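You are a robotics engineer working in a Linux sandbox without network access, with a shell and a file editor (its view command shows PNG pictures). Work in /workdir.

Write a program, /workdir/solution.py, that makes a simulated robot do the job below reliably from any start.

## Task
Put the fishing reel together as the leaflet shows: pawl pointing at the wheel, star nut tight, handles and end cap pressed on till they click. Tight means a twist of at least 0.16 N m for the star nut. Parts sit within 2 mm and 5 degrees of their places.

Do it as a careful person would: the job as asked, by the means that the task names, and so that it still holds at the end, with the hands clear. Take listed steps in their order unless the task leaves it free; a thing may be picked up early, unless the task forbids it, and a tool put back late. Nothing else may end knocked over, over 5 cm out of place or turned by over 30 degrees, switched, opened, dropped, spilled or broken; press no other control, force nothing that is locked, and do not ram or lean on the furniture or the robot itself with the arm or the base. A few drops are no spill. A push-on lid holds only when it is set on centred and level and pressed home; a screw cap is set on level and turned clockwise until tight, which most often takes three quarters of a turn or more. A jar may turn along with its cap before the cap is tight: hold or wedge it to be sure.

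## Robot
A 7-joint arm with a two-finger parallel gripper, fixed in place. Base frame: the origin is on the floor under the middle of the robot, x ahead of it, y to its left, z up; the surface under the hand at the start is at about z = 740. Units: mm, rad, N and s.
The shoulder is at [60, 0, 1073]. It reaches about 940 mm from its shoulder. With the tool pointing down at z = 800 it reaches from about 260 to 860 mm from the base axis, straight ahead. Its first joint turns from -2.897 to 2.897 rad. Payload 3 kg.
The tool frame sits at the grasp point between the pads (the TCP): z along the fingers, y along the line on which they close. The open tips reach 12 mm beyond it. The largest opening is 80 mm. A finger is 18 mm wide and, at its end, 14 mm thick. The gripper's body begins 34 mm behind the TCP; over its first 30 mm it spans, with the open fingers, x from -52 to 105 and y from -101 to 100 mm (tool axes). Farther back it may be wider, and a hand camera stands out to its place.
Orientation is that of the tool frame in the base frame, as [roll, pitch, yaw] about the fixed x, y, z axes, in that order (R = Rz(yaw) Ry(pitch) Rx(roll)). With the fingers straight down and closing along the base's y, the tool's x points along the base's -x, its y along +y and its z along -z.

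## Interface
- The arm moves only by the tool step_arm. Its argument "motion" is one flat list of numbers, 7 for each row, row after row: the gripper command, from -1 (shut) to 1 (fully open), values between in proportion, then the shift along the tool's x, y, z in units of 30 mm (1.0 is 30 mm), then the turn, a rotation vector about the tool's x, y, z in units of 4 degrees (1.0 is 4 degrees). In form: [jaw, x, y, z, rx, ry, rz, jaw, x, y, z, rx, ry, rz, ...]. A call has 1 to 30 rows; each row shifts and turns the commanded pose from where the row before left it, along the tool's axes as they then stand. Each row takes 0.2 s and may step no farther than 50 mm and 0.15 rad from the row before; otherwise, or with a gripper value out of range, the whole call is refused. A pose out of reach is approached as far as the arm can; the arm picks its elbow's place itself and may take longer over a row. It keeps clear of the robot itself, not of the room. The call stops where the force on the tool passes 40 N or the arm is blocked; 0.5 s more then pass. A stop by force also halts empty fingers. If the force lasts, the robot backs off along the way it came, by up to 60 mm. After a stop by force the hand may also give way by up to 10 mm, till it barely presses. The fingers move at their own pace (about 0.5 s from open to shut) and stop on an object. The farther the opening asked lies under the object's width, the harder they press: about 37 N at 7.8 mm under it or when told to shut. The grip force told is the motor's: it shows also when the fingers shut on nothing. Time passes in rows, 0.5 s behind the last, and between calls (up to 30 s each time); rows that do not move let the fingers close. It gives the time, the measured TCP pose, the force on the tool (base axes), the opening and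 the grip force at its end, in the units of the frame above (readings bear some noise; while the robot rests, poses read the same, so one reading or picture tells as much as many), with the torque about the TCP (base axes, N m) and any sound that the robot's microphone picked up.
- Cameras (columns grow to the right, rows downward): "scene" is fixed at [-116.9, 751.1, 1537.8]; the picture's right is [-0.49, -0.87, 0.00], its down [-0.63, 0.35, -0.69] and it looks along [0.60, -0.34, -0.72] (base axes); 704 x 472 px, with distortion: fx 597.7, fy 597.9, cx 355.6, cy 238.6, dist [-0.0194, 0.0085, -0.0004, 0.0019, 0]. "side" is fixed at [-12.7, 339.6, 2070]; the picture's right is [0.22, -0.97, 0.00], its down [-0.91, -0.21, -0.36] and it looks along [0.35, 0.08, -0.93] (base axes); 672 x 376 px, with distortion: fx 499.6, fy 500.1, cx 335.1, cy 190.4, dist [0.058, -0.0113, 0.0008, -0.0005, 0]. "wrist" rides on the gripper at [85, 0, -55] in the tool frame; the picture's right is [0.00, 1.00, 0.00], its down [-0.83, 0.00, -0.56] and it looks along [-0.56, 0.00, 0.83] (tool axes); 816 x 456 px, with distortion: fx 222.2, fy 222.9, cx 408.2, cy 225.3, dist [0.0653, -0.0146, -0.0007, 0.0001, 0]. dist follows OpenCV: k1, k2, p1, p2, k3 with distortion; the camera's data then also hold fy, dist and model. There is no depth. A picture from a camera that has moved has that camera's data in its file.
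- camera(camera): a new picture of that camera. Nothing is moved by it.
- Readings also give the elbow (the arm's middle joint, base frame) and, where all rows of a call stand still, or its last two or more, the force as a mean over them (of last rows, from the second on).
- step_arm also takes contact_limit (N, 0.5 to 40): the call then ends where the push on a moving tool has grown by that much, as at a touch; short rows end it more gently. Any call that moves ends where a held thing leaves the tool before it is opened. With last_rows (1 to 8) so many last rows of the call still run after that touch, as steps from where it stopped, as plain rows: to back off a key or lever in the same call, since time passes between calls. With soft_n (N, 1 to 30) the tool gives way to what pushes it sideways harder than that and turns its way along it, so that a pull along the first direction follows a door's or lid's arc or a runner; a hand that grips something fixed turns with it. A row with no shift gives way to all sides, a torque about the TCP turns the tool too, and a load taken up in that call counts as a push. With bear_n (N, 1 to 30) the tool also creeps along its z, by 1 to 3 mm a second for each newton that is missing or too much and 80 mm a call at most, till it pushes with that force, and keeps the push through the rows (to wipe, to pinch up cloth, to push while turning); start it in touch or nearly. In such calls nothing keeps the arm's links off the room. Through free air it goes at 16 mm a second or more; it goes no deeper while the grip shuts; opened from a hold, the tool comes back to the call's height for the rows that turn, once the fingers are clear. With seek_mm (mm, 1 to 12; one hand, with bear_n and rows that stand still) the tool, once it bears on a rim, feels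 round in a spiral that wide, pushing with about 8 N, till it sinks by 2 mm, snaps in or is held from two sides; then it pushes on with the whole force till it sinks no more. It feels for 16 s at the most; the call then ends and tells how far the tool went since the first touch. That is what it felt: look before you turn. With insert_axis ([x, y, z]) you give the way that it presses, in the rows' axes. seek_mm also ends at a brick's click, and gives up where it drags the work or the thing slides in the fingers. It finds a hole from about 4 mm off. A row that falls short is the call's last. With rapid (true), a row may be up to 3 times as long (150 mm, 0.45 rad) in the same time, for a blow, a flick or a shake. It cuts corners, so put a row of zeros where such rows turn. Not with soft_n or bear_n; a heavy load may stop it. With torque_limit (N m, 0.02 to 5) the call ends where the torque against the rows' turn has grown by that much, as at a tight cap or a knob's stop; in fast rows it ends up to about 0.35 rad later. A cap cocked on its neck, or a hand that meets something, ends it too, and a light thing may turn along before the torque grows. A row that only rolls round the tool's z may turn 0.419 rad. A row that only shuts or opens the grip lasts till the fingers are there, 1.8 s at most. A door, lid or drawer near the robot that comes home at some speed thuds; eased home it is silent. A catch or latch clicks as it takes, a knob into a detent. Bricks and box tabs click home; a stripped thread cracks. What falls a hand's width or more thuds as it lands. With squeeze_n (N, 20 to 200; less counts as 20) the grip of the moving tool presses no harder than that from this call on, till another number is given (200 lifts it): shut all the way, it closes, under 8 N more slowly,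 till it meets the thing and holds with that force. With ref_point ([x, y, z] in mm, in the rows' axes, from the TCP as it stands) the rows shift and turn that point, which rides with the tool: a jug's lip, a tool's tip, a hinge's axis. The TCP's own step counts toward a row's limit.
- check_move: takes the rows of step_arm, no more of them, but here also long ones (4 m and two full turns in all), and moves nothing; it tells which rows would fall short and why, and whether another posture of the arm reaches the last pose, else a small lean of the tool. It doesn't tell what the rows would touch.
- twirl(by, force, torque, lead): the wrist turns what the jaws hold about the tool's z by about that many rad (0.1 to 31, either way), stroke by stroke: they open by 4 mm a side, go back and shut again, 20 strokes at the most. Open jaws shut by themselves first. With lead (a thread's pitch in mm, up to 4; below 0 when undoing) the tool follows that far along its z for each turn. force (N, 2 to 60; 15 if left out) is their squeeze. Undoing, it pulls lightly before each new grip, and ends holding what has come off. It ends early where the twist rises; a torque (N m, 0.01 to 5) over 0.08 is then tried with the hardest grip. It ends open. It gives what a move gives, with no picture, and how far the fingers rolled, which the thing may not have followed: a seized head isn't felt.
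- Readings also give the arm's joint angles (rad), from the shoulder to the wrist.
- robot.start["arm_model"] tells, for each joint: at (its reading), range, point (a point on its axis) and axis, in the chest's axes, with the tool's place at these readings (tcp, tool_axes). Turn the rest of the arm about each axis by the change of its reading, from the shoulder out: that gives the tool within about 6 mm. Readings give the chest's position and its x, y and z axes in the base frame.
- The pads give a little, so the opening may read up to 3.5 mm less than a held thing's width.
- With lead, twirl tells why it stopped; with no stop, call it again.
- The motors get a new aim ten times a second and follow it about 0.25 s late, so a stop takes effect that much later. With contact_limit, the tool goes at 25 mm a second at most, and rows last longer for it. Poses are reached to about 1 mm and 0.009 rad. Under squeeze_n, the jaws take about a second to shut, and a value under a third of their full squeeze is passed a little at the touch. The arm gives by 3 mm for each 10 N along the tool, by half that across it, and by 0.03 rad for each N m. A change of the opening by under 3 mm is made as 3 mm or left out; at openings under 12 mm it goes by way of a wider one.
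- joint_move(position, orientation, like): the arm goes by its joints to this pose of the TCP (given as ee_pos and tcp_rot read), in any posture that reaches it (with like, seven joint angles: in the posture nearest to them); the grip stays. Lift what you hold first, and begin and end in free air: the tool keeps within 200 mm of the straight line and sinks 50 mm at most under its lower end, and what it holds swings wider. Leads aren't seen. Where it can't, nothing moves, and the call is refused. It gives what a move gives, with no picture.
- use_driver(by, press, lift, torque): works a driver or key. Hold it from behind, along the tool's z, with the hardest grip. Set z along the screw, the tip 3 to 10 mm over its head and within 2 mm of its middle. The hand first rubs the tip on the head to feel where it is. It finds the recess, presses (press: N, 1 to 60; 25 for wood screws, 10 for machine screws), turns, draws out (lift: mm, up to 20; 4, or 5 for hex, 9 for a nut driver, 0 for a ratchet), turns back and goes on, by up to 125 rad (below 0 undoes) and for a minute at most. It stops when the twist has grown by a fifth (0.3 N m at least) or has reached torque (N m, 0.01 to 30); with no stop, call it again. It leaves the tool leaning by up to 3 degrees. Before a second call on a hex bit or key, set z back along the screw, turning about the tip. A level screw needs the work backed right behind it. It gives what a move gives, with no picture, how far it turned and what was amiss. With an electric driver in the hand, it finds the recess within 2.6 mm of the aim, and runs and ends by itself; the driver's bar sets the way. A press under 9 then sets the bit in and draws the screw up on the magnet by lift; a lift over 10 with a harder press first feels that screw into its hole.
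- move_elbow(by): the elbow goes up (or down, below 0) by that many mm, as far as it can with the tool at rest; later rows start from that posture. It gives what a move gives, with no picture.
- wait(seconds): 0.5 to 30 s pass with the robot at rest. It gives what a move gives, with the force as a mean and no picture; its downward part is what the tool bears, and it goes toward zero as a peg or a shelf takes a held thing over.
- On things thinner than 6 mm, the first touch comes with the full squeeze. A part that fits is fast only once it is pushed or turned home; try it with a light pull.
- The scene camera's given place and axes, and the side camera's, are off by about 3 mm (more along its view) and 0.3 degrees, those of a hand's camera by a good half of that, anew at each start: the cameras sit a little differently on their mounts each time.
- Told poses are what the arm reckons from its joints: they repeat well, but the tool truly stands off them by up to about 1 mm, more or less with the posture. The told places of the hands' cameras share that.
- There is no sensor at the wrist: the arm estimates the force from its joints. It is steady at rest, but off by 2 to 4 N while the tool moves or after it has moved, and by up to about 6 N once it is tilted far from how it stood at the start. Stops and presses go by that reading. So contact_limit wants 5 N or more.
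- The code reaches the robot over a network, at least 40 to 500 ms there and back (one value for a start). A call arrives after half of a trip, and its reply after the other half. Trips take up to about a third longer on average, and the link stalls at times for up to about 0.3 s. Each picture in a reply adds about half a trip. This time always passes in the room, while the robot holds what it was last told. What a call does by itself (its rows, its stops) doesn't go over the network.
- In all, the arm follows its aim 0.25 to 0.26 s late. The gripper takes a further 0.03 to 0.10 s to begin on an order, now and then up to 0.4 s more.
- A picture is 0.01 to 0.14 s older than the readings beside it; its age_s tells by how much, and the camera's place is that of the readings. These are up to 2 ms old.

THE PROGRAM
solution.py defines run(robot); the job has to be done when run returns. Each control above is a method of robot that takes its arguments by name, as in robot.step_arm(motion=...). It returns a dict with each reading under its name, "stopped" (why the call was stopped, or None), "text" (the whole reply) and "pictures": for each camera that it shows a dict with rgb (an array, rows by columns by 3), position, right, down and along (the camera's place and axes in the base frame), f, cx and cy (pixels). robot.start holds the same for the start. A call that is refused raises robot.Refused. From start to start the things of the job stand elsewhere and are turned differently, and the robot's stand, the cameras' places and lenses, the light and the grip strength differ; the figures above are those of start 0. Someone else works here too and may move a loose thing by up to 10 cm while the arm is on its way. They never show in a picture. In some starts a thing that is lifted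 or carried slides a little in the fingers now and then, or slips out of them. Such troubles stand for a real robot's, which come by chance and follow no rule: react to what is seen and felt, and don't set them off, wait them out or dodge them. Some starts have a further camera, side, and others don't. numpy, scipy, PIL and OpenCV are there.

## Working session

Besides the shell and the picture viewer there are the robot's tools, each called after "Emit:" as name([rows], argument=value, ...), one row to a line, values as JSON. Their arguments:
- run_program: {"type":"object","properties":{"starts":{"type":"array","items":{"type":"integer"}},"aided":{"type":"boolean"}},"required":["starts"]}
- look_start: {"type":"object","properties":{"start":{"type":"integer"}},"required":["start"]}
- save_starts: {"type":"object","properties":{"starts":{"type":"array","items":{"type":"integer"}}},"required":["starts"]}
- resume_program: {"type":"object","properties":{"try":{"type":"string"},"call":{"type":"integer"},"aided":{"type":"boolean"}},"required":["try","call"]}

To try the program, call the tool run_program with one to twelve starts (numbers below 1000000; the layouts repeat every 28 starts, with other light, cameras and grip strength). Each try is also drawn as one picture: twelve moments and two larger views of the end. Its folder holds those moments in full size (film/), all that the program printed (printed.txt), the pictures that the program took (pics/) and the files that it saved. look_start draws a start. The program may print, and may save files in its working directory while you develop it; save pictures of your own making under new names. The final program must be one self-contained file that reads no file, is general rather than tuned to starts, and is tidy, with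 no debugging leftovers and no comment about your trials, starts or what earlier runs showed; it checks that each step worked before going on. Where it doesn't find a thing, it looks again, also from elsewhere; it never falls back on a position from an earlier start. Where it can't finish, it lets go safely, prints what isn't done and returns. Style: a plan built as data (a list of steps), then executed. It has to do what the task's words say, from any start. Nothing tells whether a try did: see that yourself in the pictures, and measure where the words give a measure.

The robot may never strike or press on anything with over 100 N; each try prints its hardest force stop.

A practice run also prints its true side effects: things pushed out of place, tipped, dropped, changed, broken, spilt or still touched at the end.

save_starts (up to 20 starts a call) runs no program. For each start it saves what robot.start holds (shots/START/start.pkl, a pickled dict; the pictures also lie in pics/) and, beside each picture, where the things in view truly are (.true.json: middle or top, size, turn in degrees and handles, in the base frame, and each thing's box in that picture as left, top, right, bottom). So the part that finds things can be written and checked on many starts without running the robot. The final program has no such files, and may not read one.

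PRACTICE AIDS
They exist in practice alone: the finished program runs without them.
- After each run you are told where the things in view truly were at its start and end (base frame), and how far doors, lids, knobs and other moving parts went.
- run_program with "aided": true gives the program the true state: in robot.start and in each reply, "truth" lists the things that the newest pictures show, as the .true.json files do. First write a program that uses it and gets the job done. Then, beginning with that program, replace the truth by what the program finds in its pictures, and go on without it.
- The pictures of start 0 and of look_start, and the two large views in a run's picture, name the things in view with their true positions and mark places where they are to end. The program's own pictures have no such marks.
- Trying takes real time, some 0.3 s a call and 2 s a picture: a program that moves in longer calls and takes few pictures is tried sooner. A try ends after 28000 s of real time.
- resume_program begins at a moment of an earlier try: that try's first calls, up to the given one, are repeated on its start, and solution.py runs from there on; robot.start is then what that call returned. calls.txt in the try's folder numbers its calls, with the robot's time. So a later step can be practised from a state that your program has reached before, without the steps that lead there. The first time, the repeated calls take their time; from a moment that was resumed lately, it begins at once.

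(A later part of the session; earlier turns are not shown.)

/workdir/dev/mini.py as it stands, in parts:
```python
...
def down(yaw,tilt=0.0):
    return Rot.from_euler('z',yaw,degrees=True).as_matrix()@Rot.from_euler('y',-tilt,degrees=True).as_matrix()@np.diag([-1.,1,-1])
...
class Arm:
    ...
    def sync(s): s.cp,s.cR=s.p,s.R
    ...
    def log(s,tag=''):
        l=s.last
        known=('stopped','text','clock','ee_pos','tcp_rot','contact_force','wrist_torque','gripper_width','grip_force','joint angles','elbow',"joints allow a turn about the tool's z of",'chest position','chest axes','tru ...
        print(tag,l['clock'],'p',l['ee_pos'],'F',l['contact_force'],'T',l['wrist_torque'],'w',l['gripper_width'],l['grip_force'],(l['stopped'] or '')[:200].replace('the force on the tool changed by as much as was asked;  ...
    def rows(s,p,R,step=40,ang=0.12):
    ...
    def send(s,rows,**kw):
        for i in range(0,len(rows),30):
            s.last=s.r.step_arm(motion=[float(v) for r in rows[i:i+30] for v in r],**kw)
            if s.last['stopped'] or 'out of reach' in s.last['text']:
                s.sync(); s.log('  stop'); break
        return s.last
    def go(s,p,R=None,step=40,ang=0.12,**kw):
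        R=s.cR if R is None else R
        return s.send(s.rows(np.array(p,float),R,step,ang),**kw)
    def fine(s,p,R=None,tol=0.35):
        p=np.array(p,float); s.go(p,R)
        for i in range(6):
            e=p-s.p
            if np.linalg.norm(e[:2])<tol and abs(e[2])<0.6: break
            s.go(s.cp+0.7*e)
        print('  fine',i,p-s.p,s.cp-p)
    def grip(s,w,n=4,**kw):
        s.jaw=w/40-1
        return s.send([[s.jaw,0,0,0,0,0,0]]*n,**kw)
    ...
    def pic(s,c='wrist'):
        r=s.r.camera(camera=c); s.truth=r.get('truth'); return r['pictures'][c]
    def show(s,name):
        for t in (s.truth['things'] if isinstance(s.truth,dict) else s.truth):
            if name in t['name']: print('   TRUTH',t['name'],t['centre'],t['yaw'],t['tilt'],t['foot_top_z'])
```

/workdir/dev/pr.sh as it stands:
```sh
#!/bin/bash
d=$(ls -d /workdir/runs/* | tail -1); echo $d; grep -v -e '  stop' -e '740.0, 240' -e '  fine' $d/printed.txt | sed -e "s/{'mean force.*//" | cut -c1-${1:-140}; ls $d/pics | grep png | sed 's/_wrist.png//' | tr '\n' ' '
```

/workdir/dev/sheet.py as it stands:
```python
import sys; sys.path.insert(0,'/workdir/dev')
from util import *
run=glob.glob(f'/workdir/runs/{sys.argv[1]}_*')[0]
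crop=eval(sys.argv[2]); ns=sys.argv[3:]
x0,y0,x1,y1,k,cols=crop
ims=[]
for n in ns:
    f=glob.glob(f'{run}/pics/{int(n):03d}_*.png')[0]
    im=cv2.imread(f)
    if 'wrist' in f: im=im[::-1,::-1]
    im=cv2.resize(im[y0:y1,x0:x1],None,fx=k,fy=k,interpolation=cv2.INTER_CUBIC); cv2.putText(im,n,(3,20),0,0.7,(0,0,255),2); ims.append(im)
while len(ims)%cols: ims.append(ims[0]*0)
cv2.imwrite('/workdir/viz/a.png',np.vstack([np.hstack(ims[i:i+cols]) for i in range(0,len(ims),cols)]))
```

```bash
cd /workdir; dev/pr.sh | head -30;  dev/pr.sh | tail -1
```

```text
/workdir/runs/011_start27
tilted 122.7 p [690.1, -30.1, 929.6] F [-1.6, 0.8, 0.5] T [0.11, -0.09, 0.13] w 79.8 0.1  
[0.951, 0.681, -0.93, 1.955, -0.431, 0.763, -1.274]
z 860 131.5 p [700.7, -27.5, 863.5] F [-0.4, 1.3, 7.8] T [0.13, 0.12, 0.15] w 14.8 0.0  
z 852 132.7 p [701.5, -26.4, 858.3] F [0.1, 1.3, 15.9] T [0.18, 0.17, 0.07] w 14.8 0.0  
z 844 134.0 p [701.1, -25.7, 850.3] F [-0.3, 0.8, 16.1] T [0.14, 0.13, 0.12] w 14.8 0.1  
z 836 135.2 p [700.9, -25.8, 842.4] F [-1.6, 1.5, 15.4] T [0.09, 0.01, 0.2] w 14.8 0.0  
z 828 136.5 p [701.1, -25.8, 834.7] F [-2.5, 1.3, 16.7] T [0.12, -0.13, 0.3] w 14.8 0.1  
z 820 137.7 p [700.8, -25.8, 826.0] F [-1.5, 1.5, 15.5] T [0.08, -0.05, 0.3] w 14.8 0.1  
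z 812 138.9 p [700.7, -25.8, 817.9] F [-1.7, 1.7, 15.3] T [0.07, 0.04, 0.23] w 14.8 0.1  
   TRUTH ball bearing [700.0, -30.0, 799.0] -90.0 9 [793.0, 806.0]
end 141.1 p [700.6, -26.8, 812.9] F [-1.1, -0.4, 3.4] T [0.16, 0.01, 0.15] w 14.8 0.0 stopped in row 6: TOUCH 
   TRUTH ball bearing [700.0, -30.0, 794.0] -90.0 0 [790.0, 798.0]
held 156.6 p [746.0, -220.0, 787.4] F [-0.2, 1.0, 1.3] T [-0.19, -0.26, 0.03] w 41.8 30.1  
   TRUTH wooden spool [700.0, -30.0, 908.0] 90.0 0 [884.0, 932.0]
low 171.5 p [699.4, -29.7, 845.7] F [-1.0, 1.3, -0.5] T [0.02, -0.07, 0.03] w 41.8 29.4 stopped in row 30: TOUCH 
   TRUTH wooden spool [699.0, -29.0, 822.0] 90.0 0 [798.0, 846.0]
open 173.3 p [699.4, -29.7, 845.7] F [-0.8, 1.3, 1.8] T [0.02, -0.07, 0.01] w 49.9 0.1  
   TRUTH wooden spool [700.0, -30.0, 818.0] 90.0 0 [794.0, 841.0]
held 191.0 p [740.0, 239.2, 767.3] F [-0.2, 1.5, 0.8] T [-0.01, -0.07, -0.02] w 25.2 30.2  
   TRUTH ball bearing [700.0, -30.0, 890.0] -90.0 0 [886.0, 894.0]
   TRUTH ball bearing [700.0, -30.0, 794.0] -90.0 0 [790.0, 798.0]
low 200.9 p [700.8, -30.1, 883.8] F [-4.1, 2.7, 19.2] T [-0.08, -0.12, 0.1] w 25.2 29.9  
   TRUTH ball bearing [701.0, -30.0, 878.0] -90.0 0 [874.0, 882.0]
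   TRUTH ball bearing [700.0, -30.0, 794.0] -90.0 0 [790.0, 798.0]
open 203.2 p [700.9, -30.1, 883.6] F [-1.7, 1.7, 1.4] T [-0.08, -0.14, 0.09] w 36.0 0.1  
   TRUTH ball bearing [701.0, -30.0, 878.0] -90.0 0 [874.0, 882.0]
   TRUTH ball bearing [700.0, -30.0, 794.0] -90.0 0 [790.0, 798.0]
pushed 212.8 p [699.8, -29.9, 856.8] F [-10.0, 2.5, 22.9] T [-0.03, 0.05, 0.1] w 15.1 0.0  
   TRUTH ball bearing [701.0, -30.0, 841.0] -90.0 0 [836.0, 845.0]
126 131 140 149 151 154 164 167 174 177 180 192 196 202 204 208 214 217 228 232 243 245 248 254 257 268 270 273 285 288 299 301 
```

```bash
cd /workdir; awk '$2>272 && $2<278' runs/011_start27/calls.txt | tr '\n' ';'; cat > dev/e7.py <<'E'
S=np.array([700.,-30,880])
def pick(a,p,R,w):
    p=np.array(p,float)
    a.go([*a.p[:2],960]); a.go([*p[:2],960],R); a.grip(w+16,1); a.fine(p+UP*22); a.pic(); a.go(p,step=8); a.grip(0); a.log('held'); a.pic(); a.go([*p[:2],960])
def run(robot):
    a=Arm(robot)
    pick(a,[646,119,753.5],down(-60),44)
    a.go([*S[:2],960],down(0)); a.fine(S+UP*(13.5+4)); a.pic(); a.show('nut')
    a.go([*a.cp[:2],860],step=3,contact_limit=6); a.log('low'); a.pic(); a.show('nut')
    for i in range(5):
        a.last=robot.twirl(by=6.3,force=15,torque=0.22,lead=2.0); a.sync(); a.log('twirl'); print(a.last['text'].split('chest axes')[0][:0], [l for l in a.last['text'].split('\n') if l.split(':')[0] not in ('clock','ee_pos','tcp_rot','contact_force','wrist_torque','gripper_width','grip_force','joint angles','elbow','chest position','chest axes')]); a.pic(); a.show('nut'); a.show('spool')
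E
cat dev/mini.py dev/e7.py > solution.py
```

```text
233 272.9 s step_arm;234 274.0 s step_arm;235 274.1 s camera;236 275.3 s step_arm;237 276.7 s step_arm;238 277.8 s step_arm;
```

Emit:
resume_program(try="011_start27", call=235, aided=true)

```text
start 27: the program ran to its end; ended at 446 s after 28 calls; force stops 0; side effects: none; picture: runs/012_start27/film.png
truly, at the start (base frame, mm): toothed click wheel middle [645.0, 200.0, 745.0], turned 18.0 degrees; ball bearing middle [740.0, 240.0, 759.0], turned -90.0 degrees; wooden spool middle [747.0, -220.0, 763.0], turned 58.0 degrees; ball bearing middle [740.0, 140.0, 759.0], turned -90.0 degrees; leather drag washer middle [740.0, 190.0, 757.0], turned -90.0 degrees; black drag collar middle [437.0, 178.0, 744.0], turned 38.0 degrees; red pawl middle [506.0, 68.0, 746.0], turned 111.0 degrees; star nut middle [646.0, 119.0, 746.0], turned 0.0 degrees; brass end cap middle [574.0, -88.0, 749.0], turned -52.0 degrees; cream handle middle [561.0, -232.0, 751.0], turned 12.0 degrees; cream handle middle [493.0, -254.0, 751.0], turned -177.0 degrees
truly, at the end (base frame, mm): toothed click wheel middle [700.0, -30.0, 785.0], turned 20.0 degrees; ball bearing middle [701.0, -30.0, 840.0], turned -90.0 degrees; wooden spool middle [700.0, -30.0, 818.0], turned 90.0 degrees; ball bearing middle [700.0, -30.0, 794.0], turned -90.0 degrees; leather drag washer middle [701.0, -30.0, 846.0], turned -90.0 degrees; black drag collar middle [700.0, -30.0, 853.0], turned 30.0 degrees; red pawl middle [700.0, -64.0, 782.0], turned -87.0 degrees; star nut middle [700.0, -30.0, 864.0], turned 53.0 degrees; brass end cap middle [574.0, -88.0, 749.0], turned -52.0 degrees; cream handle middle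 [561.0, -232.0, 751.0], turned 12.0 degrees; cream handle middle [493.0, -254.0, 751.0], turned -177.0 degrees; reel leaflet middle [964.0, -13.0, 873.0], turned -90.0 degrees
  fine 2 [ 0.1  0.  -0.3] [-0.1 -0.4  0.4]
held 285.2 p [646.1, 119.1, 752.7] F [-3.0, -0.4, 0.8] T [0.18, -0.24, 0.05] w 42.6 30.3  {'mean force': [-2.9, -0.44, 0.8]}
  fine 2 [0.2 0.2 0.4] [-0.4  0.   1. ]
   TRUTH star nut [700.0, -30.0, 891.0] 60.0 1 [884.0, 898.0]
  stop 295.1 p [700.0, -30.1, 877.7] F [0.5, -1.0, 1.6] T [-0.02, -0.03, 0.04] w 42.9 30.0 stopped in row 8: TOUCH 
low 295.1 p [700.0, -30.1, 877.7] F [0.5, -1.0, 1.6] T [-0.02, -0.03, 0.04] w 42.9 30.0 stopped in row 8: TOUCH 
   TRUTH star nut [700.0, -30.0, 872.0] 60.0 0 [865.0, 878.0]
twirl 324.7 p [699.9, -30.1, 876.2] F [-0.9, 0.7, 0.3] T [0.03, -0.08, -0.14] w 65.0 0.0  {'mean force': [-0.84, 0.85, 0.4], 'fingers rolled': 6.301, 'strokes': 4}
 ['mean force: [-0.84, 0.85, 0.4]', 'fingers rolled: 6.301', 'strokes: 4']
   TRUTH star nut [700.0, -30.0, 870.0] 59.0 0 [863.0, 876.0]
   TRUTH wooden spool [700.0, -30.0, 818.0] 90.0 0 [794.0, 841.0]
twirl 354.2 p [699.7, -30.0, 874.9] F [-0.8, 0.9, -0.3] T [-0.01, -0.06, -0.01] w 65.0 0.0  {'mean force': [-0.84, 0.97, -0.3], 'fingers rolled': 6.301, 'strokes': 4}
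 ['mean force: [-0.84, 0.97, -0.3]', 'fingers rolled: 6.301', 'strokes: 4']
   TRUTH star nut [700.0, -30.0, 868.0] 57.0 0 [862.0, 875.0]
   TRUTH wooden spool [700.0, -30.0, 818.0] 90.0 0 [794.0, 841.0]
twirl 384.4 p [699.2, -29.5, 873.2] F [0.7, 0.6, -0.4] T [0.06, 0.18, -0.03] w 66.1 0.1  {'mean force': [0.65, 0.68, -0.45], 'fingers rolled': 6.301, 'strokes': 4}
 ['mean force: [0.65, 0.68, -0.45]', 'fingers rolled: 6.301', 'strokes: 4']
   TRUTH star nut [700.0, -30.0, 867.0] 56.0 0 [860.0, 873.0]
   TRUTH wooden spool [700.0, -30.0, 818.0] 90.0 0 [794.0, 841.0]
twirl 415.4 p [699.8, -30.2, 871.9] F [-1.2, 1.4, 1.1] T [-0.07, -0.18, -0.14] w 65.0 0.0  {'mean force': [-1.26, 1.48, 1.05], 'fingers rolled': 6.301, 'strokes': 4}
 ['mean force: [-1.26, 1.48, 1.05]', 'fingers rolled: 6.301', 'strokes: 4']
   TRUTH star nut [700.0, -30.0, 865.0] 55.0 0 [859.0, 872.0]
   TRUTH wooden spool [700.0, -30.0, 818.0] 90.0 0 [794.0, 841.0]
twirl 445.6 p [699.8, -30.3, 871.4] F [-0.7, 0.7, 0.6] T [0.07, -0.07, -0.22] w 65.0 0.1  {'mean force': [-0.67, 0.67, 0.67], 'fingers rolled': 6.301, 'strokes': 4}
 ['mean force: [-0.67, 0.67, 0.67]', 'fingers rolled: 6.301', 'strokes: 4']
   TRUTH star nut [700.0, -30.0, 864.0] 53.0 0 [857.0, 870.0]
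   TRUTH wooden spool [700.0, -30.0, 818.0] 90.0 0 [794.0, 841.0]
```

```bash
cd /workdir; dev/pr.sh 500 | head -22;  dev/pr.sh | tail -1
```

```text
/workdir/runs/012_start27
held 285.2 p [646.1, 119.1, 752.7] F [-3.0, -0.4, 0.8] T [0.18, -0.24, 0.05] w 42.6 30.3  
   TRUTH star nut [700.0, -30.0, 891.0] 60.0 1 [884.0, 898.0]
low 295.1 p [700.0, -30.1, 877.7] F [0.5, -1.0, 1.6] T [-0.02, -0.03, 0.04] w 42.9 30.0 stopped in row 8: TOUCH 
   TRUTH star nut [700.0, -30.0, 872.0] 60.0 0 [865.0, 878.0]
twirl 324.7 p [699.9, -30.1, 876.2] F [-0.9, 0.7, 0.3] T [0.03, -0.08, -0.14] w 65.0 0.0  
 ['mean force: [-0.84, 0.85, 0.4]', 'fingers rolled: 6.301', 'strokes: 4']
   TRUTH star nut [700.0, -30.0, 870.0] 59.0 0 [863.0, 876.0]
   TRUTH wooden spool [700.0, -30.0, 818.0] 90.0 0 [794.0, 841.0]
twirl 354.2 p [699.7, -30.0, 874.9] F [-0.8, 0.9, -0.3] T [-0.01, -0.06, -0.01] w 65.0 0.0  
 ['mean force: [-0.84, 0.97, -0.3]', 'fingers rolled: 6.301', 'strokes: 4']
   TRUTH star nut [700.0, -30.0, 868.0] 57.0 0 [862.0, 875.0]
   TRUTH wooden spool [700.0, -30.0, 818.0] 90.0 0 [794.0, 841.0]
twirl 384.4 p [699.2, -29.5, 873.2] F [0.7, 0.6, -0.4] T [0.06, 0.18, -0.03] w 66.1 0.1  
 ['mean force: [0.65, 0.68, -0.45]', 'fingers rolled: 6.301', 'strokes: 4']
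   TRUTH star nut [700.0, -30.0, 867.0] 56.0 0 [860.0, 873.0]
   TRUTH wooden spool [700.0, -30.0, 818.0] 90.0 0 [794.0, 841.0]
twirl 415.4 p [699.8, -30.2, 871.9] F [-1.2, 1.4, 1.1] T [-0.07, -0.18, -0.14] w 65.0 0.0  
 ['mean force: [-1.26, 1.48, 1.05]', 'fingers rolled: 6.301', 'strokes: 4']
   TRUTH star nut [700.0, -30.0, 865.0] 55.0 0 [859.0, 872.0]
   TRUTH wooden spool [700.0, -30.0, 818.0] 90.0 0 [794.0, 841.0]
twirl 445.6 p [699.8, -30.3, 871.4] F [-0.7, 0.7, 0.6] T [0.07, -0.07, -0.22] w 65.0 0.1  
274 282 285 292 294 297 300 303 306 309 
```

```bash
cd /workdir; tail -3 runs/012_start27/calls.txt | tr '\n' ';'; cat > dev/e8.py <<'E'
def extra(a): return [l for l in a.last['text'].split('\n') if l.split(':')[0] not in ('clock','ee_pos','tcp_rot','contact_force','wrist_torque','gripper_width','grip_force','joint angles','elbow','chest position','chest axes')]
def run(robot):
    a=Arm(robot)
    for i in range(2):
        a.last=robot.twirl(by=6.3,force=15,torque=0.22,lead=1.6); a.sync(); a.log('twirl'); print(extra(a),a.last['tcp_rot']); a.pic(); a.show('nut'); a.show('spool'); a.show('collar')
        if a.last['fingers rolled']<6: break
    a.grip(0); a.log('grip')
    for i in range(14):
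        a.send([[-1,0,0,0,0,0,.25]]); a.send([[-1,0,0,0,0,0,0]]*3); a.log(f'turn {i}'); a.pic(); a.show('nut')
        if abs(a.last['wrist_torque'][2])>0.6: break
E
cat dev/mini.py dev/e8.py > solution.py
```

```text
261 415.5 s camera;262 445.6 s twirl;263 445.7 s camera;
```

Emit:
resume_program(try="012_start27", call=263, aided=true)

```text
start 27: the program ran to its end; ended at 520 s after 45 calls; force stops 0; side effects: rl star is still touched; picture: runs/013_start27/film.png
truly, at the start (base frame, mm): toothed click wheel middle [645.0, 200.0, 745.0], turned 18.0 degrees; ball bearing middle [740.0, 240.0, 759.0], turned -90.0 degrees; wooden spool middle [747.0, -220.0, 763.0], turned 58.0 degrees; ball bearing middle [740.0, 140.0, 759.0], turned -90.0 degrees; leather drag washer middle [740.0, 190.0, 757.0], turned -90.0 degrees; black drag collar middle [437.0, 178.0, 744.0], turned 38.0 degrees; red pawl middle [506.0, 68.0, 746.0], turned 111.0 degrees; star nut middle [646.0, 119.0, 746.0], turned 0.0 degrees; brass end cap middle [574.0, -88.0, 749.0], turned -52.0 degrees; cream handle middle [561.0, -232.0, 751.0], turned 12.0 degrees; cream handle middle [493.0, -254.0, 751.0], turned -177.0 degrees
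truly, at the end (base frame, mm): ball bearing middle [700.0, -30.0, 839.0], turned -100.0 degrees; wooden spool middle [700.0, -30.0, 817.0], turned 90.0 degrees; leather drag washer middle [700.0, -30.0, 845.0], turned -107.0 degrees; black drag collar middle [700.0, -30.0, 852.0], turned 68.0 degrees; star nut middle [700.0, -30.0, 863.0], turned 60.0 degrees; brass end cap middle [574.0, -88.0, 749.0], turned -52.0 degrees; cream handle middle [561.0, -232.0, 751.0], turned 12.0 degrees; cream handle middle [493.0, -254.0, 751.0], turned -177.0 degrees; reel leaflet middle [964.0, -13.0, 873.0], turned -90.0 degrees
30.0, 863.0] 72.0 0 [856.0, 869.0]
turn 1 492.1 p [699.9, -30.2, 870.5] F [-1.9, 1.8, 3.0] T [-0.19, -0.19, 0.06] w 42.6 30.1  {'mean force': [-0.92, 1.52, 2.14]}
   TRUTH star nut [700.0, -30.0, 863.0] 71.0 0 [856.0, 869.0]
turn 2 494.4 p [699.9, -30.2, 870.5] F [-0.7, 1.8, 1.9] T [-0.11, -0.08, 0.0] w 42.6 30.0  {'mean force': [-0.84, 1.76, 1.92]}
   TRUTH star nut [700.0, -30.0, 863.0] 70.0 0 [856.0, 869.0]
turn 3 496.7 p [699.9, -30.2, 870.5] F [0.4, 1.4, 1.6] T [-0.08, -0.13, -0.01] w 42.6 29.3  {'mean force': [-1.04, 1.5, 1.91]}
   TRUTH star nut [700.0, -30.0, 863.0] 70.0 0 [856.0, 869.0]
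turn 4 499.0 p [699.9, -30.2, 870.5] F [-0.1, 0.8, 2.1] T [-0.01, -0.03, 0.13] w 42.6 29.8  {'mean force': [-0.11, 0.9, 2.12]}
   TRUTH star nut [700.0, -30.0, 863.0] 68.0 0 [856.0, 869.0]
turn 5 501.3 p [699.9, -30.2, 870.5] F [-0.7, 1.2, 1.5] T [-0.17, -0.17, 0.13] w 42.6 29.9  {'mean force': [-0.66, 1.18, 1.63]}
   TRUTH star nut [700.0, -30.0, 863.0] 67.0 0 [856.0, 869.0]
turn 6 503.6 p [699.9, -30.2, 870.5] F [-1.3, 1.7, 1.3] T [-0.19, -0.24, 0.15] w 42.6 29.7  {'mean force': [-1.25, 1.58, 1.22]}
   TRUTH star nut [700.0, -30.0, 863.0] 67.0 0 [856.0, 869.0]
turn 7 505.9 p [699.9, -30.2, 870.5] F [-0.7, 1.0, 0.7] T [0.01, -0.11, 0.2] w 42.6 29.6  {'mean force': [-0.77, 0.98, 0.68]}
   TRUTH star nut [700.0, -30.0, 863.0] 66.0 0 [856.0, 869.0]
turn 8 508.2 p [699.9, -30.2, 870.5] F [-1.3, 1.1, 0.3] T [-0.15, -0.21, 0.17] w 42.6 29.8  {'mean force': [-1.28, 1.05, 0.36]}
   TRUTH star nut [700.0, -30.0, 863.0] 65.0 0 [856.0, 869.0]
turn 9 510.5 p [699.9, -30.2, 870.5] F [-1.0, 1.5, 0.4] T [-0.08, -0.13, 0.21] w 42.6 29.5  {'mean force': [-1.1, 1.43, 0.46]}
   TRUTH star nut [700.0, -30.0, 863.0] 64.0 0 [856.0, 869.0]
turn 10 512.9 p [699.9, -30.2, 870.5] F [-1.5, 1.7, 0.4] T [-0.25, -0.26, 0.19] w 42.6 29.8  {'mean force': [-1.48, 1.59, 0.45]}
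   TRUTH star nut [700.0, -30.0, 863.0] 63.0 0 [856.0, 869.0]
turn 11 515.2 p [699.9, -30.2, 870.5] F [-0.7, 0.9, 0.6] T [-0.07, -0.1, 0.21] w 42.6 29.9  {'mean force': [-0.67, 1.02, 0.66]}
   TRUTH star nut [700.0, -30.0, 863.0] 61.0 0 [856.0, 869.0]
turn 12 517.5 p [699.9, -30.2, 870.5] F [-1.6, 1.2, 0.7] T [-0.17, -0.25, 0.19] w 42.6 29.3  {'mean force': [-1.6, 1.21, 0.76]}
   TRUTH star nut [700.0, -30.0, 863.0] 60.0 0 [856.0, 869.0]
turn 13 519.8 p [699.9, -30.2, 870.5] F [-1.1, 0.4, 0.7] T [0.13, -0.12, 0.48] w 42.6 29.3  {'mean force': [-1.01, 0.55, 0.79]}
   TRUTH star nut [700.0, -30.0, 863.0] 60.0 0 [856.0, 869.0]
```

```bash
cd /workdir; dev/pr.sh 600 | head -22;  dev/pr.sh | tail -1
```

```text
/workdir/runs/013_start27
twirl 485.8 p [699.9, -30.2, 870.5] F [-0.5, 1.0, 1.4] T [0.03, -0.12, -0.09] w 65.0 0.1 the twist at the wrist rose to the torque asked for 
['mean force: [-0.5, 1.06, 1.48]', 'fingers rolled: 5.48', 'strokes: 5', 'stopped: the twist at the wrist rose to the torque asked for'] [3.115, 0.016, -2.918]
   TRUTH star nut [700.0, -30.0, 863.0] 73.0 0 [856.0, 869.0]
   TRUTH wooden spool [700.0, -30.0, 818.0] 90.0 0 [794.0, 841.0]
   TRUTH black drag collar [700.0, -30.0, 852.0] 80.0 0 [847.0, 856.0]
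grip 487.6 p [699.9, -30.2, 870.6] F [-0.6, 1.1, 1.8] T [0.0, -0.13, -0.12] w 42.6 29.5  
turn 0 489.7 p [699.9, -30.2, 870.5] F [-1.0, 1.0, 1.7] T [-0.1, -0.21, 0.07] w 42.6 29.3  
   TRUTH star nut [700.0, -30.0, 863.0] 72.0 0 [856.0, 869.0]
turn 1 492.1 p [699.9, -30.2, 870.5] F [-1.9, 1.8, 3.0] T [-0.19, -0.19, 0.06] w 42.6 30.1  
   TRUTH star nut [700.0, -30.0, 863.0] 71.0 0 [856.0, 869.0]
turn 2 494.4 p [699.9, -30.2, 870.5] F [-0.7, 1.8, 1.9] T [-0.11, -0.08, 0.0] w 42.6 30.0  
   TRUTH star nut [700.0, -30.0, 863.0] 70.0 0 [856.0, 869.0]
turn 3 496.7 p [699.9, -30.2, 870.5] F [0.4, 1.4, 1.6] T [-0.08, -0.13, -0.01] w 42.6 29.3  
   TRUTH star nut [700.0, -30.0, 863.0] 70.0 0 [856.0, 869.0]
turn 4 499.0 p [699.9, -30.2, 870.5] F [-0.1, 0.8, 2.1] T [-0.01, -0.03, 0.13] w 42.6 29.8  
   TRUTH star nut [700.0, -30.0, 863.0] 68.0 0 [856.0, 869.0]
turn 5 501.3 p [699.9, -30.2, 870.5] F [-0.7, 1.2, 1.5] T [-0.17, -0.17, 0.13] w 42.6 29.9  
   TRUTH star nut [700.0, -30.0, 863.0] 67.0 0 [856.0, 869.0]
turn 6 503.6 p [699.9, -30.2, 870.5] F [-1.3, 1.7, 1.3] T [-0.19, -0.24, 0.15] w 42.6 29.7  
   TRUTH star nut [700.0, -30.0, 863.0] 67.0 0 [856.0, 869.0]
turn 7 505.9 p [699.9, -30.2, 870.5] F [-0.7, 1.0, 0.7] T [0.01, -0.11, 0.2] w 42.6 29.6  
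310 313 317 320 323 326 329 332 335 338 341 344 348 351 354 357 
```

```bash
cd /workdir; cat > dev/e8.py <<'E'
def tq(a,n=5):
    v=[]
    for i in range(n):
        a.last=a.r.wait(seconds=0.5); v.append(a.last['wrist_torque'][2])
    return v
def run(robot):
    a=Arm(robot)
    print(a.last['joint angles'],a.last['tcp_rot'])
    ang=0
    for k in range(3):
        a.grip(58); a.go(a.cp,a.cR@Rot.from_euler('z',-60 if k==0 else -120,degrees=True).as_matrix(),ang=0.3)
        a.grip(0); print('zero',tq(a,4))
        for i in range(6):
            a.send([[-1,0,0,.04/30,0,0,2.5]]*2); ang+=20
            v=tq(a,3); print(ang,v,round(np.mean(v),2),[(t['name'][-4:],t['centre'][2],t['foot_top_z'],t['yaw']) for t in a.last['truth'] if t['name'][-3:] in ('nut','lar')])
E
cat dev/mini.py dev/e8.py > solution.py
```

```text
(no output)
```

Emit:
resume_program(try="012_start27", call=263, aided=true)

```text
start 27: the program ran to its end; ended at 558 s after 93 calls; force stops 0; side effects: rl star is still touched; picture: runs/014_start27/film.png
truly, at the start (base frame, mm): toothed click wheel middle [645.0, 200.0, 745.0], turned 18.0 degrees; ball bearing middle [740.0, 240.0, 759.0], turned -90.0 degrees; wooden spool middle [747.0, -220.0, 763.0], turned 58.0 degrees; ball bearing middle [740.0, 140.0, 759.0], turned -90.0 degrees; leather drag washer middle [740.0, 190.0, 757.0], turned -90.0 degrees; black drag collar middle [437.0, 178.0, 744.0], turned 38.0 degrees; red pawl middle [506.0, 68.0, 746.0], turned 111.0 degrees; star nut middle [646.0, 119.0, 746.0], turned 0.0 degrees; brass end cap middle [574.0, -88.0, 749.0], turned -52.0 degrees; cream handle middle [561.0, -232.0, 751.0], turned 12.0 degrees; cream handle middle [493.0,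 -254.0, 751.0], turned -177.0 degrees
truly, at the end (base frame, mm): ball bearing middle [700.0, -30.0, 839.0], turned -100.0 degrees; wooden spool middle [700.0, -30.0, 817.0], turned 90.0 degrees; leather drag washer middle [701.0, -30.0, 845.0], turned -103.0 degrees; black drag collar middle [700.0, -30.0, 852.0], turned 61.0 degrees; star nut middle [700.0, -30.0, 863.0], turned 60.0 degrees; brass end cap middle [574.0, -88.0, 749.0], turned -52.0 degrees; cream handle middle [561.0, -232.0, 751.0], turned 12.0 degrees; cream handle middle [493.0, -254.0, 751.0], turned -177.0 degrees; reel leaflet middle [964.0, -13.0, 873.0], turned -90.0 degrees
[-0.01, 0.529, -0.047, 1.866, 0.091, 0.747, 0.005] [3.103, 0.0, 3.018]
zero [-0.15, -0.15, -0.16, -0.15]
20 [-0.09, -0.07, -0.02] -0.06 [('llar', 853.0, [848.0, 857.0], 16.0), (' nut', 864.0, [857.0, 870.0], 33.0)]
40 [-0.1, -0.12, -0.11] -0.11 [('llar', 853.0, [848.0, 857.0], -1.0), (' nut', 864.0, [857.0, 870.0], 13.0)]
60 [-0.13, -0.1, -0.16] -0.13 [('llar', 853.0, [848.0, 857.0], -19.0), (' nut', 864.0, [857.0, 870.0], -7.0)]
80 [-0.1, -0.12, -0.11] -0.11 [('llar', 853.0, [848.0, 857.0], -38.0), (' nut', 864.0, [857.0, 870.0], -27.0)]
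100 [-0.08, -0.08, -0.08] -0.08 [('llar', 853.0, [848.0, 857.0], -58.0), (' nut', 864.0, [857.0, 870.0], -47.0)]
120 [-0.06, -0.06, -0.06] -0.06 [('llar', 852.0, [848.0, 857.0], -76.0), (' nut', 863.0, [857.0, 870.0], -67.0)]
zero [-0.13, -0.12, -0.13, -0.12]
140 [-0.13, -0.1, -0.11] -0.11 [('llar', 852.0, [848.0, 857.0], -94.0), (' nut', 863.0, [857.0, 870.0], -87.0)]
160 [-0.13, -0.13, -0.09] -0.12 [('llar', 852.0, [848.0, 857.0], -112.0), (' nut', 863.0, [857.0, 870.0], -107.0)]
180 [-0.04, -0.07, -0.08] -0.06 [('llar', 852.0, [848.0, 857.0], -131.0), (' nut', 863.0, [857.0, 870.0], -127.0)]
200 [-0.12, -0.15, -0.13] -0.13 [('llar', 852.0, [848.0, 857.0], -150.0), (' nut', 863.0, [857.0, 870.0], -147.0)]
220 [-0.21, -0.18, -0.19] -0.19 [('llar', 852.0, [848.0, 857.0], -170.0), (' nut', 863.0, [857.0, 870.0], -167.0)]
240 [-0.15, -0.16, -0.18] -0.16 [('llar', 852.0, [847.0, 857.0], 170.0), (' nut', 863.0, [856.0, 870.0], 173.0)]
zero [-0.09, -0.09, -0.08, -0.09]
260 [-0.19, -0.16, -0.18] -0.18 [('llar', 852.0, [847.0, 856.0], 152.0), (' nut', 863.0, [856.0, 869.0], 153.0)]
280 [-0.15, -0.14, -0.18] -0.16 [('llar', 852.0, [847.0, 856.0], 133.0), (' nut', 863.0, [856.0, 869.0], 133.0)]
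300 [-0.07, -0.14, -0.14] -0.12 [('llar', 852.0, [847.0, 856.0], 113.0), (' nut', 863.0, [856.0, 869.0], 113.0)]
320 [-0.1, -0.09, -0.08] -0.09 [('llar', 852.0, [847.0, 856.0], 93.0), (' nut', 863.0, [856.0, 869.0], 93.0)]
340 [0.16, 0.12, 0.13] 0.14 [('llar', 852.0, [847.0, 856.0], 74.0), (' nut', 863.0, [856.0, 869.0], 73.0)]
360 [0.7, 0.67, 0.65] 0.67 [('llar', 852.0, [847.0, 856.0], 61.0), (' nut', 863.0, [856.0, 869.0], 60.0)]
```

```bash
cd /workdir; dev/pr.sh 600 | head -6
```

```text
/workdir/runs/014_start27
[-0.01, 0.529, -0.047, 1.866, 0.091, 0.747, 0.005] [3.103, 0.0, 3.018]
zero [-0.15, -0.15, -0.16, -0.15]
20 [-0.09, -0.07, -0.02] -0.06 [('llar', 853.0, [848.0, 857.0], 16.0), (' nut', 864.0, [857.0, 870.0], 33.0)]
40 [-0.1, -0.12, -0.11] -0.11 [('llar', 853.0, [848.0, 857.0], -1.0), (' nut', 864.0, [857.0, 870.0], 13.0)]
60 [-0.13, -0.1, -0.16] -0.13 [('llar', 853.0, [848.0, 857.0], -19.0), (' nut', 864.0, [857.0, 870.0], -7.0)]
```

```bash
cd /workdir; tail -1 runs/013_start27/calls.txt; sed -i "s/print(tag,l\['clock'\]/print(tag,int(time.time()-T0),l['clock']/; s/^CAM=/T0=time.time()\nCAM=/" dev/mini.py; cat > dev/e9.py <<'E'
S=np.array([700.,-30,880])
def tr(a,name):
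    return [t for t in a.truth if name in t['name']]
def run(robot):
    a=Arm(robot)
    a.grip(60); a.go([700,-30,960]); a.go([700,-30,960],down(0)); a.pic()
    a.go([700,-84,900],down(60,-30)); a.pic(); a.go([700,-84,960],down(0))
    # restage one handle
    a.go([561,-232,900],down(12)); a.grip(40); a.fine([561,-232,785]); a.pic(); a.go([561,-232,753.5],step=8); a.grip(0); a.log('held'); a.pic()
    a.go([561,-232,790]); a.go([520,-100+220,800],down(-90)); a.go([520,120,750],step=4,contact_limit=6); a.log('set'); a.grip(40); a.go([520,120,830]); a.pic(); a.show('handle')
    for k,(yawp,side) in enumerate(((90,-1),(-90,1))):
        h=min(tr(a,'handle'),key=lambda t:abs(t['centre'][1]-120)) if k else dict(centre=[493,-254,751],yaw=-177)
        if k:
            a.go([520,120,960],down(0)); a.go([520,120,860]); a.pic(); h=min(tr(a,'handle'),key=lambda t:abs(t['centre'][1]-120)+abs(t['centre'][0]-520))
        yaw=(h['yaw']+360)%360-180; c=np.array(h['centre'],float); d=np.array([np.cos(np.radians(yaw)),np.sin(np.radians(yaw)),0])
        R=down(yaw,-30); p=c+d*7; p[2]=756.5
        a.go([*p[:2],880],down(yaw)); a.go([*p[:2],830],R); a.grip(40); a.fine(p+UP*25); a.pic(); a.go(p,step=8); a.grip(0); a.log('held'); a.pic()
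        off=R.T@(c-d*15.5-a.p); print('off',off)
        a.go([*p[:2],850]); a.pic(); a.go([*p[:2],950],down(yaw)); 
        pin=np.array([700,-30+side*53.5,842]); R=down(yawp,60)
        a.go([pin[0]-60,pin[1]+side*60,950],down(yawp)); a.go([pin[0],pin[1]+side*40,920],R); a.log('lean'); print(a.last['joint angles'])
        a.fine(pin+UP*5-R@off); a.pic(); a.show('handle')
        a.go(a.cp-UP*24,step=2,contact_limit=7); a.log('on'); a.pic(); a.show('handle')
        a.grip(36); a.go(a.cp+[0,side*30,25]); a.pic(); a.show('handle'); a.go([*a.cp[:2],950]); a.go([pin[0],pin[1],950],down(yawp/1.0)); a.go(a.cp,down(60*np.sign(yawp)))
        a.grip(0); a.fine([pin[0],pin[1],890]); a.pic()
        a.go([*a.cp[:2],858],step=2,contact_limit=30); a.log('press'); print(a.last['text'].split('chest axes')[1][60:]); a.pic(); a.show('handle'); a.go([*a.cp[:2],950]); a.go(a.cp,down(0))
    a.go([574,-88,950],down(-10)); a.grip(34); a.go([574,-88,950],down(-10)); a.go([574,-88,830]); a.pic()
E
cat dev/mini.py dev/e9.py > solution.py
```

```text
308 519.9 s camera
```

Emit:
resume_program(try="013_start27", call=308, aided=true)

```text
start 27: the program ran to its end; ended at 676 s after 118 calls; force stops 0; side effects: none; picture: runs/015_start27/film.png
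truly, at the start (base frame, mm): toothed click wheel middle [645.0, 200.0, 745.0], turned 18.0 degrees; ball bearing middle [740.0, 240.0, 759.0], turned -90.0 degrees; wooden spool middle [747.0, -220.0, 763.0], turned 58.0 degrees; ball bearing middle [740.0, 140.0, 759.0], turned -90.0 degrees; leather drag washer middle [740.0, 190.0, 757.0], turned -90.0 degrees; black drag collar middle [437.0, 178.0, 744.0], turned 38.0 degrees; red pawl middle [506.0, 68.0, 746.0], turned 111.0 degrees; star nut middle [646.0, 119.0, 746.0], turned 0.0 degrees; brass end cap middle [574.0, -88.0, 749.0], turned -52.0 degrees; cream handle middle [561.0, -232.0, 751.0], turned 12.0 degrees; cream handle middle [493.0, -254.0, 751.0], turned -177.0 degrees
truly, at the end (base frame, mm): ball bearing middle [700.0, -30.0, 839.0], turned -100.0 degrees; wooden spool middle [700.0, -30.0, 818.0], turned 90.0 degrees; leather drag washer middle [700.0, -30.0, 845.0], turned -107.0 degrees; black drag collar middle [700.0, -31.0, 851.0], turned 68.0 degrees; star nut middle [700.0, -30.0, 862.0], turned 60.0 degrees; brass end cap middle [574.0, -88.0, 749.0], turned -52.0 degrees; cream handle middle [778.0, 83.0, 755.0], turned -101.0 degrees; cream handle middle [700.0, -84.0, 841.0], turned -89.0 degrees; reel leaflet middle [964.0, -13.0, 873.0], turned -90.0 degrees
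ar as the arm can': 'row 1 (row 1: joint 7 at its end (1 is at the shoulder); short by 34.0 mm and 0.0 rad)'}
  stop 444 655.2 p [654.9, 90.0, 947.2] F [-0.5, 0.9, 1.6] T [0.11, 0.0, -0.1] w 0.0 22.4  {'out of reach, approached as far as the arm can': 'row 1 (row 1: joint 7 at its end (1 is at the shoulder); short by 33.0 mm and 0.0 rad)'}
  stop 444 656.1 p [655.5, 88.4, 946.0] F [0.4, 2.3, 1.8] T [-0.09, 0.04, -0.06] w 0.0 23.0  {'out of reach, approached as far as the arm can': 'row 1 (row 1: joint 7 at its end (1 is at the shoulder); short by 33.0 mm and 0.0 rad)'}
  stop 445 656.9 p [655.7, 86.9, 945.0] F [0.2, 2.7, 1.5] T [-0.11, 0.11, -0.02] w 0.0 23.6  {'out of reach, approached as far as the arm can': 'row 1 (row 1: joint 7 at its end (1 is at the shoulder); short by 32.0 mm and 0.0 rad)'}
  stop 445 657.8 p [656.3, 85.7, 943.9] F [0.1, 2.3, -0.3] T [-0.1, 0.12, -0.01] w 0.0 23.3  {'out of reach, approached as far as the arm can': 'row 1 (row 1: joint 7 at its end (1 is at the shoulder); short by 32.0 mm and 0.0 rad)'}
  stop 446 658.6 p [657.2, 85.0, 943.4] F [-0.6, 2.8, -0.1] T [-0.16, 0.03, -0.02] w 0.0 23.2  {'out of reach, approached as far as the arm can': 'row 1 (row 1: joint 7 at its end (1 is at the shoulder); short by 31.0 mm and 0.0 rad)'}
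  fine 5 [ 42.8 -61.5 -53.4] [-42.8  61.5  53.4]
press 451 668.7 p [657.0, 84.4, 856.9] F [-0.4, 1.5, 0.4] T [-0.02, -0.02, 0.04] w 0.0 23.0  

   TRUTH cream handle [778.0, 83.0, 755.0] -101.0 0 [740.0, 771.0]
   TRUTH cream handle [700.0, -84.0, 841.0] -89.0 0 [825.0, 856.0]
  stop 453 671.0 p [656.9, 84.8, 949.3] F [0.1, 0.8, 0.1] T [-0.05, 0.07, -0.15] w 0.0 23.6  {'out of reach, approached as far as the arm can': 'row 1 (row 1: joint 7 at its end (1 is at the shoulder); short by 0.0 mm and 0.122 rad)'}
  stop 454 671.9 p [656.9, 84.8, 949.3] F [0.2, 0.8, 0.1] T [-0.03, 0.09, -0.17] w 0.0 23.8  {'out of reach, approached as far as the arm can': 'row 1 (row 1: joint 7 at its end (1 is at the shoulder); short by 14.0 mm and 0.105 rad)'}
  stop 455 674.4 p [656.9, 84.8, 949.3] F [0.2, 0.8, 0.1] T [-0.02, 0.07, -0.16] w 33.9 0.0  {'out of reach, approached as far as the arm can': 'row 1 (row 1: joint 7 at its end (1 is at the shoulder); short by 14.0 mm and 0.105 rad)'}
  stop 455 675.5 p [645.6, 62.8, 933.8] F [0.1, 1.7, 0.3] T [-0.15, 0.08, -0.09] w 33.9 0.0  {'out of reach, approached as far as the arm can': 'row 1 (row 1: joint 7 at its end (1 is at the shoulder); short by 9.0 mm and 0.017 rad)'}
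```

```bash
cd /workdir; dev/pr.sh 200 | head -26; dev/pr.sh | tail -1
```

```text
/workdir/runs/015_start27
held 313 539.6 p [557.1, -228.9, 753.0] F [0.5, 0.8, 1.1] T [0.08, 0.02, 0.03] w 21.2 30.4  
set 323 548.4 p [522.6, 123.6, 752.9] F [0.2, 1.6, 1.8] T [-0.02, 0.15, 0.01] w 21.2 30.0 stopped in row 13: TOUCH 
   TRUTH cream handle [524.0, 119.0, 751.0] -13.0 88 [737.0, 765.0]
   TRUTH cream handle [493.0, -254.0, 751.0] -177.0 88 [739.0, 763.0]
held 335 564.5 p [501.2, -253.6, 756.5] F [0.3, 0.2, -0.2] T [-0.01, 0.16, 0.06] w 21.2 29.8  
off [17.8  0.  16.6]
lean 346 573.7 p [701.8, -122.8, 919.7] F [-2.9, 2.0, 2.6] T [-0.11, -0.02, -0.05] w 21.2 29.3  
[-0.414, 0.787, -0.037, 1.421, 0.918, 1.587, -2.339]
   TRUTH cream handle [524.0, 119.0, 751.0] -13.0 88 [737.0, 765.0]
   TRUTH cream handle [701.0, -84.0, 863.0] -90.0 2 [846.0, 879.0]
on 367 583.2 p [700.8, -89.9, 848.1] F [-2.7, 0.6, 6.3] T [-0.05, 0.11, 0.08] w 21.2 29.8  
   TRUTH cream handle [524.0, 119.0, 751.0] -13.0 88 [737.0, 765.0]
   TRUTH cream handle [700.0, -84.0, 840.0] -90.0 2 [824.0, 856.0]
   TRUTH cream handle [524.0, 119.0, 751.0] -13.0 88 [737.0, 765.0]
   TRUTH cream handle [700.0, -83.0, 841.0] -88.0 0 [825.0, 856.0]
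press 392 603.5 p [701.2, -84.5, 866.2] F [-0.7, -0.6, 15.7] T [-0.11, 0.21, 0.0] w 0.0 22.1  

   TRUTH cream handle [524.0, 119.0, 751.0] -13.0 88 [737.0, 765.0]
   TRUTH cream handle [701.0, -85.0, 839.0] -88.0 0 [823.0, 854.0]
held 413 627.5 p [517.5, 121.4, 757.9] F [0.0, 1.6, 1.2] T [0.06, -0.01, -0.2] w 30.7 30.0  
off [15.9  0.9 17.2]
lean 426 636.3 p [634.7, 83.8, 947.8] F [-0.6, 1.7, 0.6] T [-0.02, -0.08, -0.1] w 30.7 30.2  {'out of reach, approached as far as the arm can': 'row 1 (row 1: joint 7 at its end (1 is at the shoulder)
[-1.035, 1.541, 1.738, 1.955, -1.504, 1.763, -3.644]
   TRUTH cream handle [648.0, 74.0, 918.0] 78.0 89 [902.0, 935.0]
   TRUTH cream handle [700.0, -84.0, 841.0] -89.0 0 [825.0, 856.0]
359 363 365 372 376 382 388 391 393 405 407 410 422 425 430 437 440 442 454 456 459 471 474 482 
```

```bash
cd /workdir; grep -n -i -E "click|sound|heard|thud" runs/01[1-5]_start27/printed.txt runs/015_start27/calls.txt | cut -c1-200 | head; grep -E "^on|^press|^held|^set" runs/015_start27/printed.txt | cut -c1-330 | head -5; python3 dev/sheet.py 015 "(328,40,488,260,2.3,5)" 363 372 382 388 391 405 407 410 422 425
```

```text
held 313 539.6 p [557.1, -228.9, 753.0] F [0.5, 0.8, 1.1] T [0.08, 0.02, 0.03] w 21.2 30.4  {'mean force': [0.54, 0.8, 1.12]}
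set 323 548.4 p [522.6, 123.6, 752.9] F [0.2, 1.6, 1.8] T [-0.02, 0.15, 0.01] w 21.2 30.0 stopped in row 13: TOUCH 
held 335 564.5 p [501.2, -253.6, 756.5] F [0.3, 0.2, -0.2] T [-0.01, 0.16, 0.06] w 21.2 29.8  {'mean force': [0.31, 0.24, -0.31]}
on 367 583.2 p [700.8, -89.9, 848.1] F [-2.7, 0.6, 6.3] T [-0.05, 0.11, 0.08] w 21.2 29.8  
press 392 603.5 p [701.2, -84.5, 866.2] F [-0.7, -0.6, 15.7] T [-0.11, 0.21, 0.0] w 0.0 22.1  
```

View /workdir/viz/a.png

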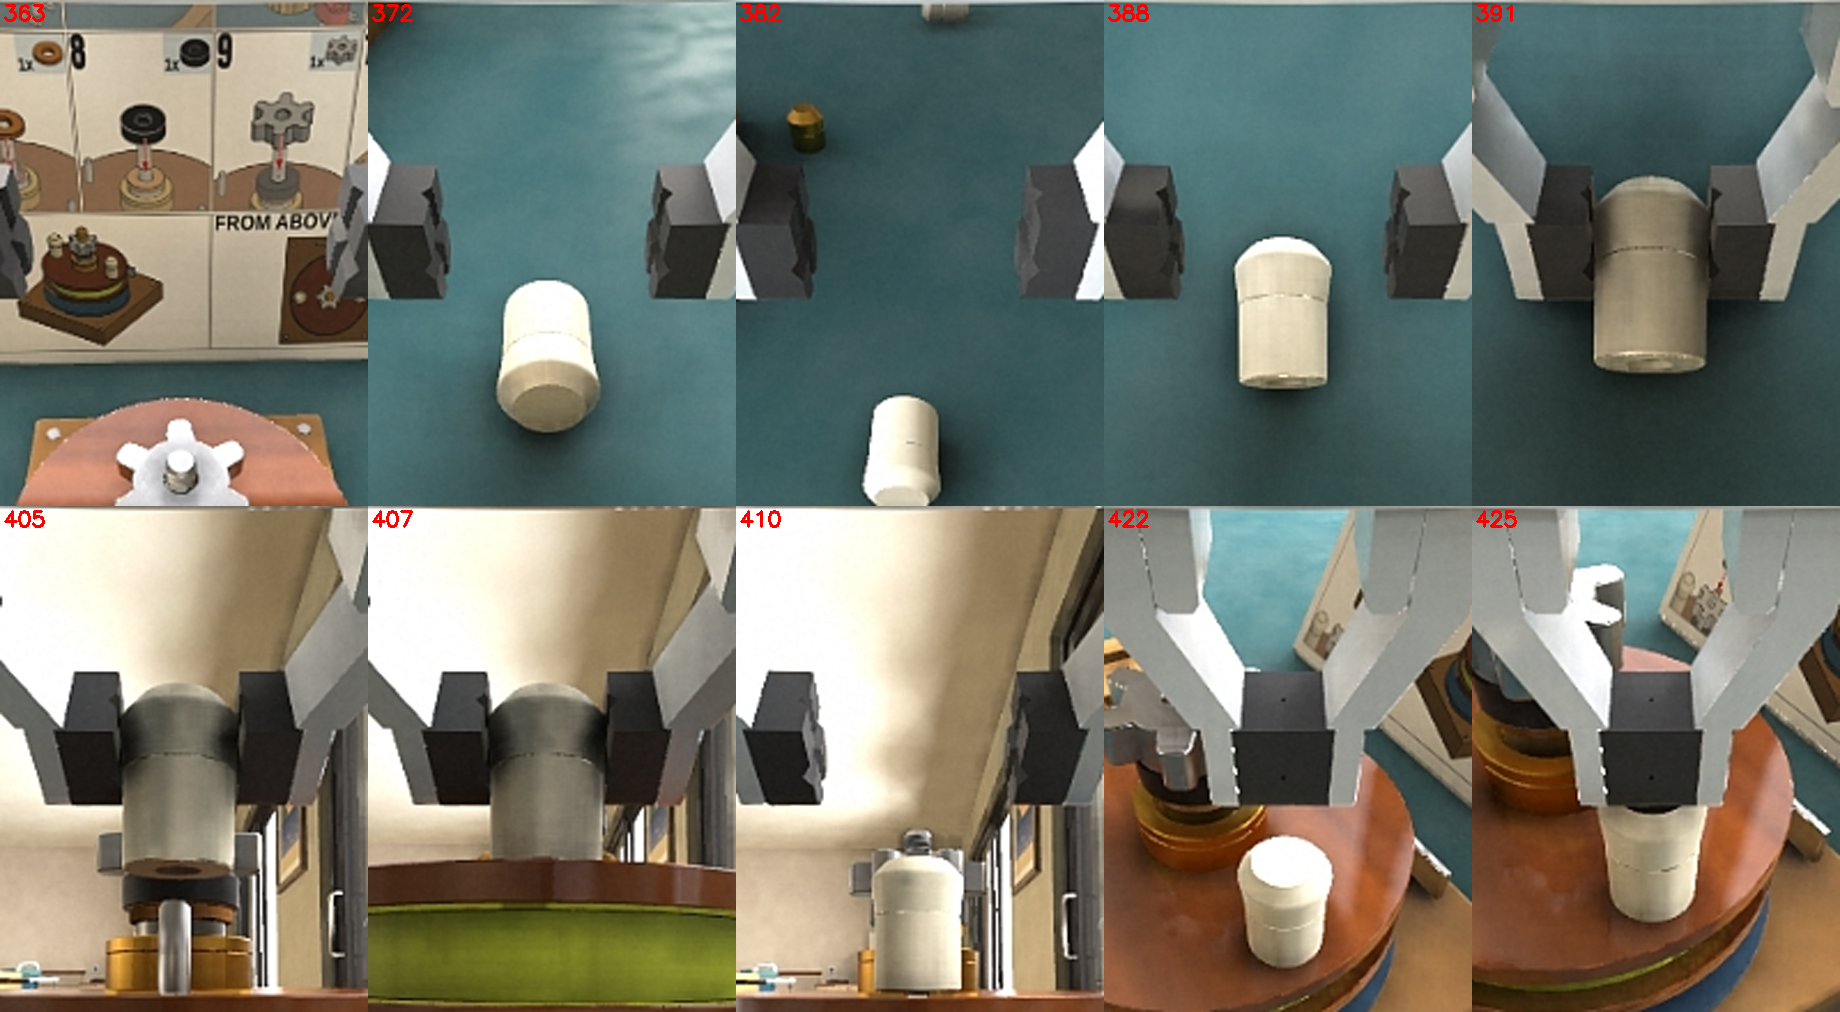

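```bash
cd /workdir; awk '$2>600 && $2<606' runs/015_start27/calls.txt | tr '\n' ';'; cat > dev/e10.py <<'E'
S=np.array([700.,-30,880])
def extra(a): return [l for l in a.last['text'].split('\n') if l.split(':')[0] not in ('clock','ee_pos','tcp_rot','contact_force','wrist_torque','gripper_width','grip_force','joint angles','elbow','chest position','chest axes','mean force',"joints allow a turn about the tool's z of")]
def ramp(a,name):
    for i in range(16):
        a.go(a.cp-UP*1.2); print(a.last['ee_pos'][2],a.last['contact_force'],[(t['centre'][2],t['foot_top_z']) for t in a.last['truth'] if name in t['name'] and t['centre'][2]>800],extra(a))
        if a.last['contact_force'][2]>33 or a.last['stopped']: break
def run(robot):
    a=Arm(robot); a.jaw=-1
    a.go(a.cp+UP*6); a.go(a.cp-UP*3,step=2)
    ramp(a,'handle')
    a.go([*a.cp[:2],900]); a.pic(); a.show('handle'); a.go([*a.cp[:2],950]); a.grip(34); a.go([574,-88,950],down(0)); a.sync(); a.fine([574,-88,790],down(0)); a.pic()
    a.go([574,-88,757],step=8); a.grip(0); a.log('held'); a.pic(); a.go([574,-88,930]); a.go([700,-30,930]); a.fine(S+UP*(17+4)); a.pic(); a.show('cap')
    a.go([*a.cp[:2],875],step=2,contact_limit=6); a.log('on'); print(extra(a)); a.pic(); a.show('cap')
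    a.grip(30); a.go([*a.cp[:2],915]); a.pic(); a.show('cap'); a.grip(0); a.go([*a.cp[:2],890],step=2,contact_limit=5); a.log('touch'); print(extra(a))
    ramp(a,'cap')
    a.go([*a.cp[:2],925]); a.grip(60); a.pic(); a.show('cap')
    a.go([690,-84,900],down(20)); a.pic()
E
cat dev/mini.py dev/e10.py > solution.py
```

```text
370 603.5 s step_arm;371 603.6 s camera;372 604.9 s step_arm;
```

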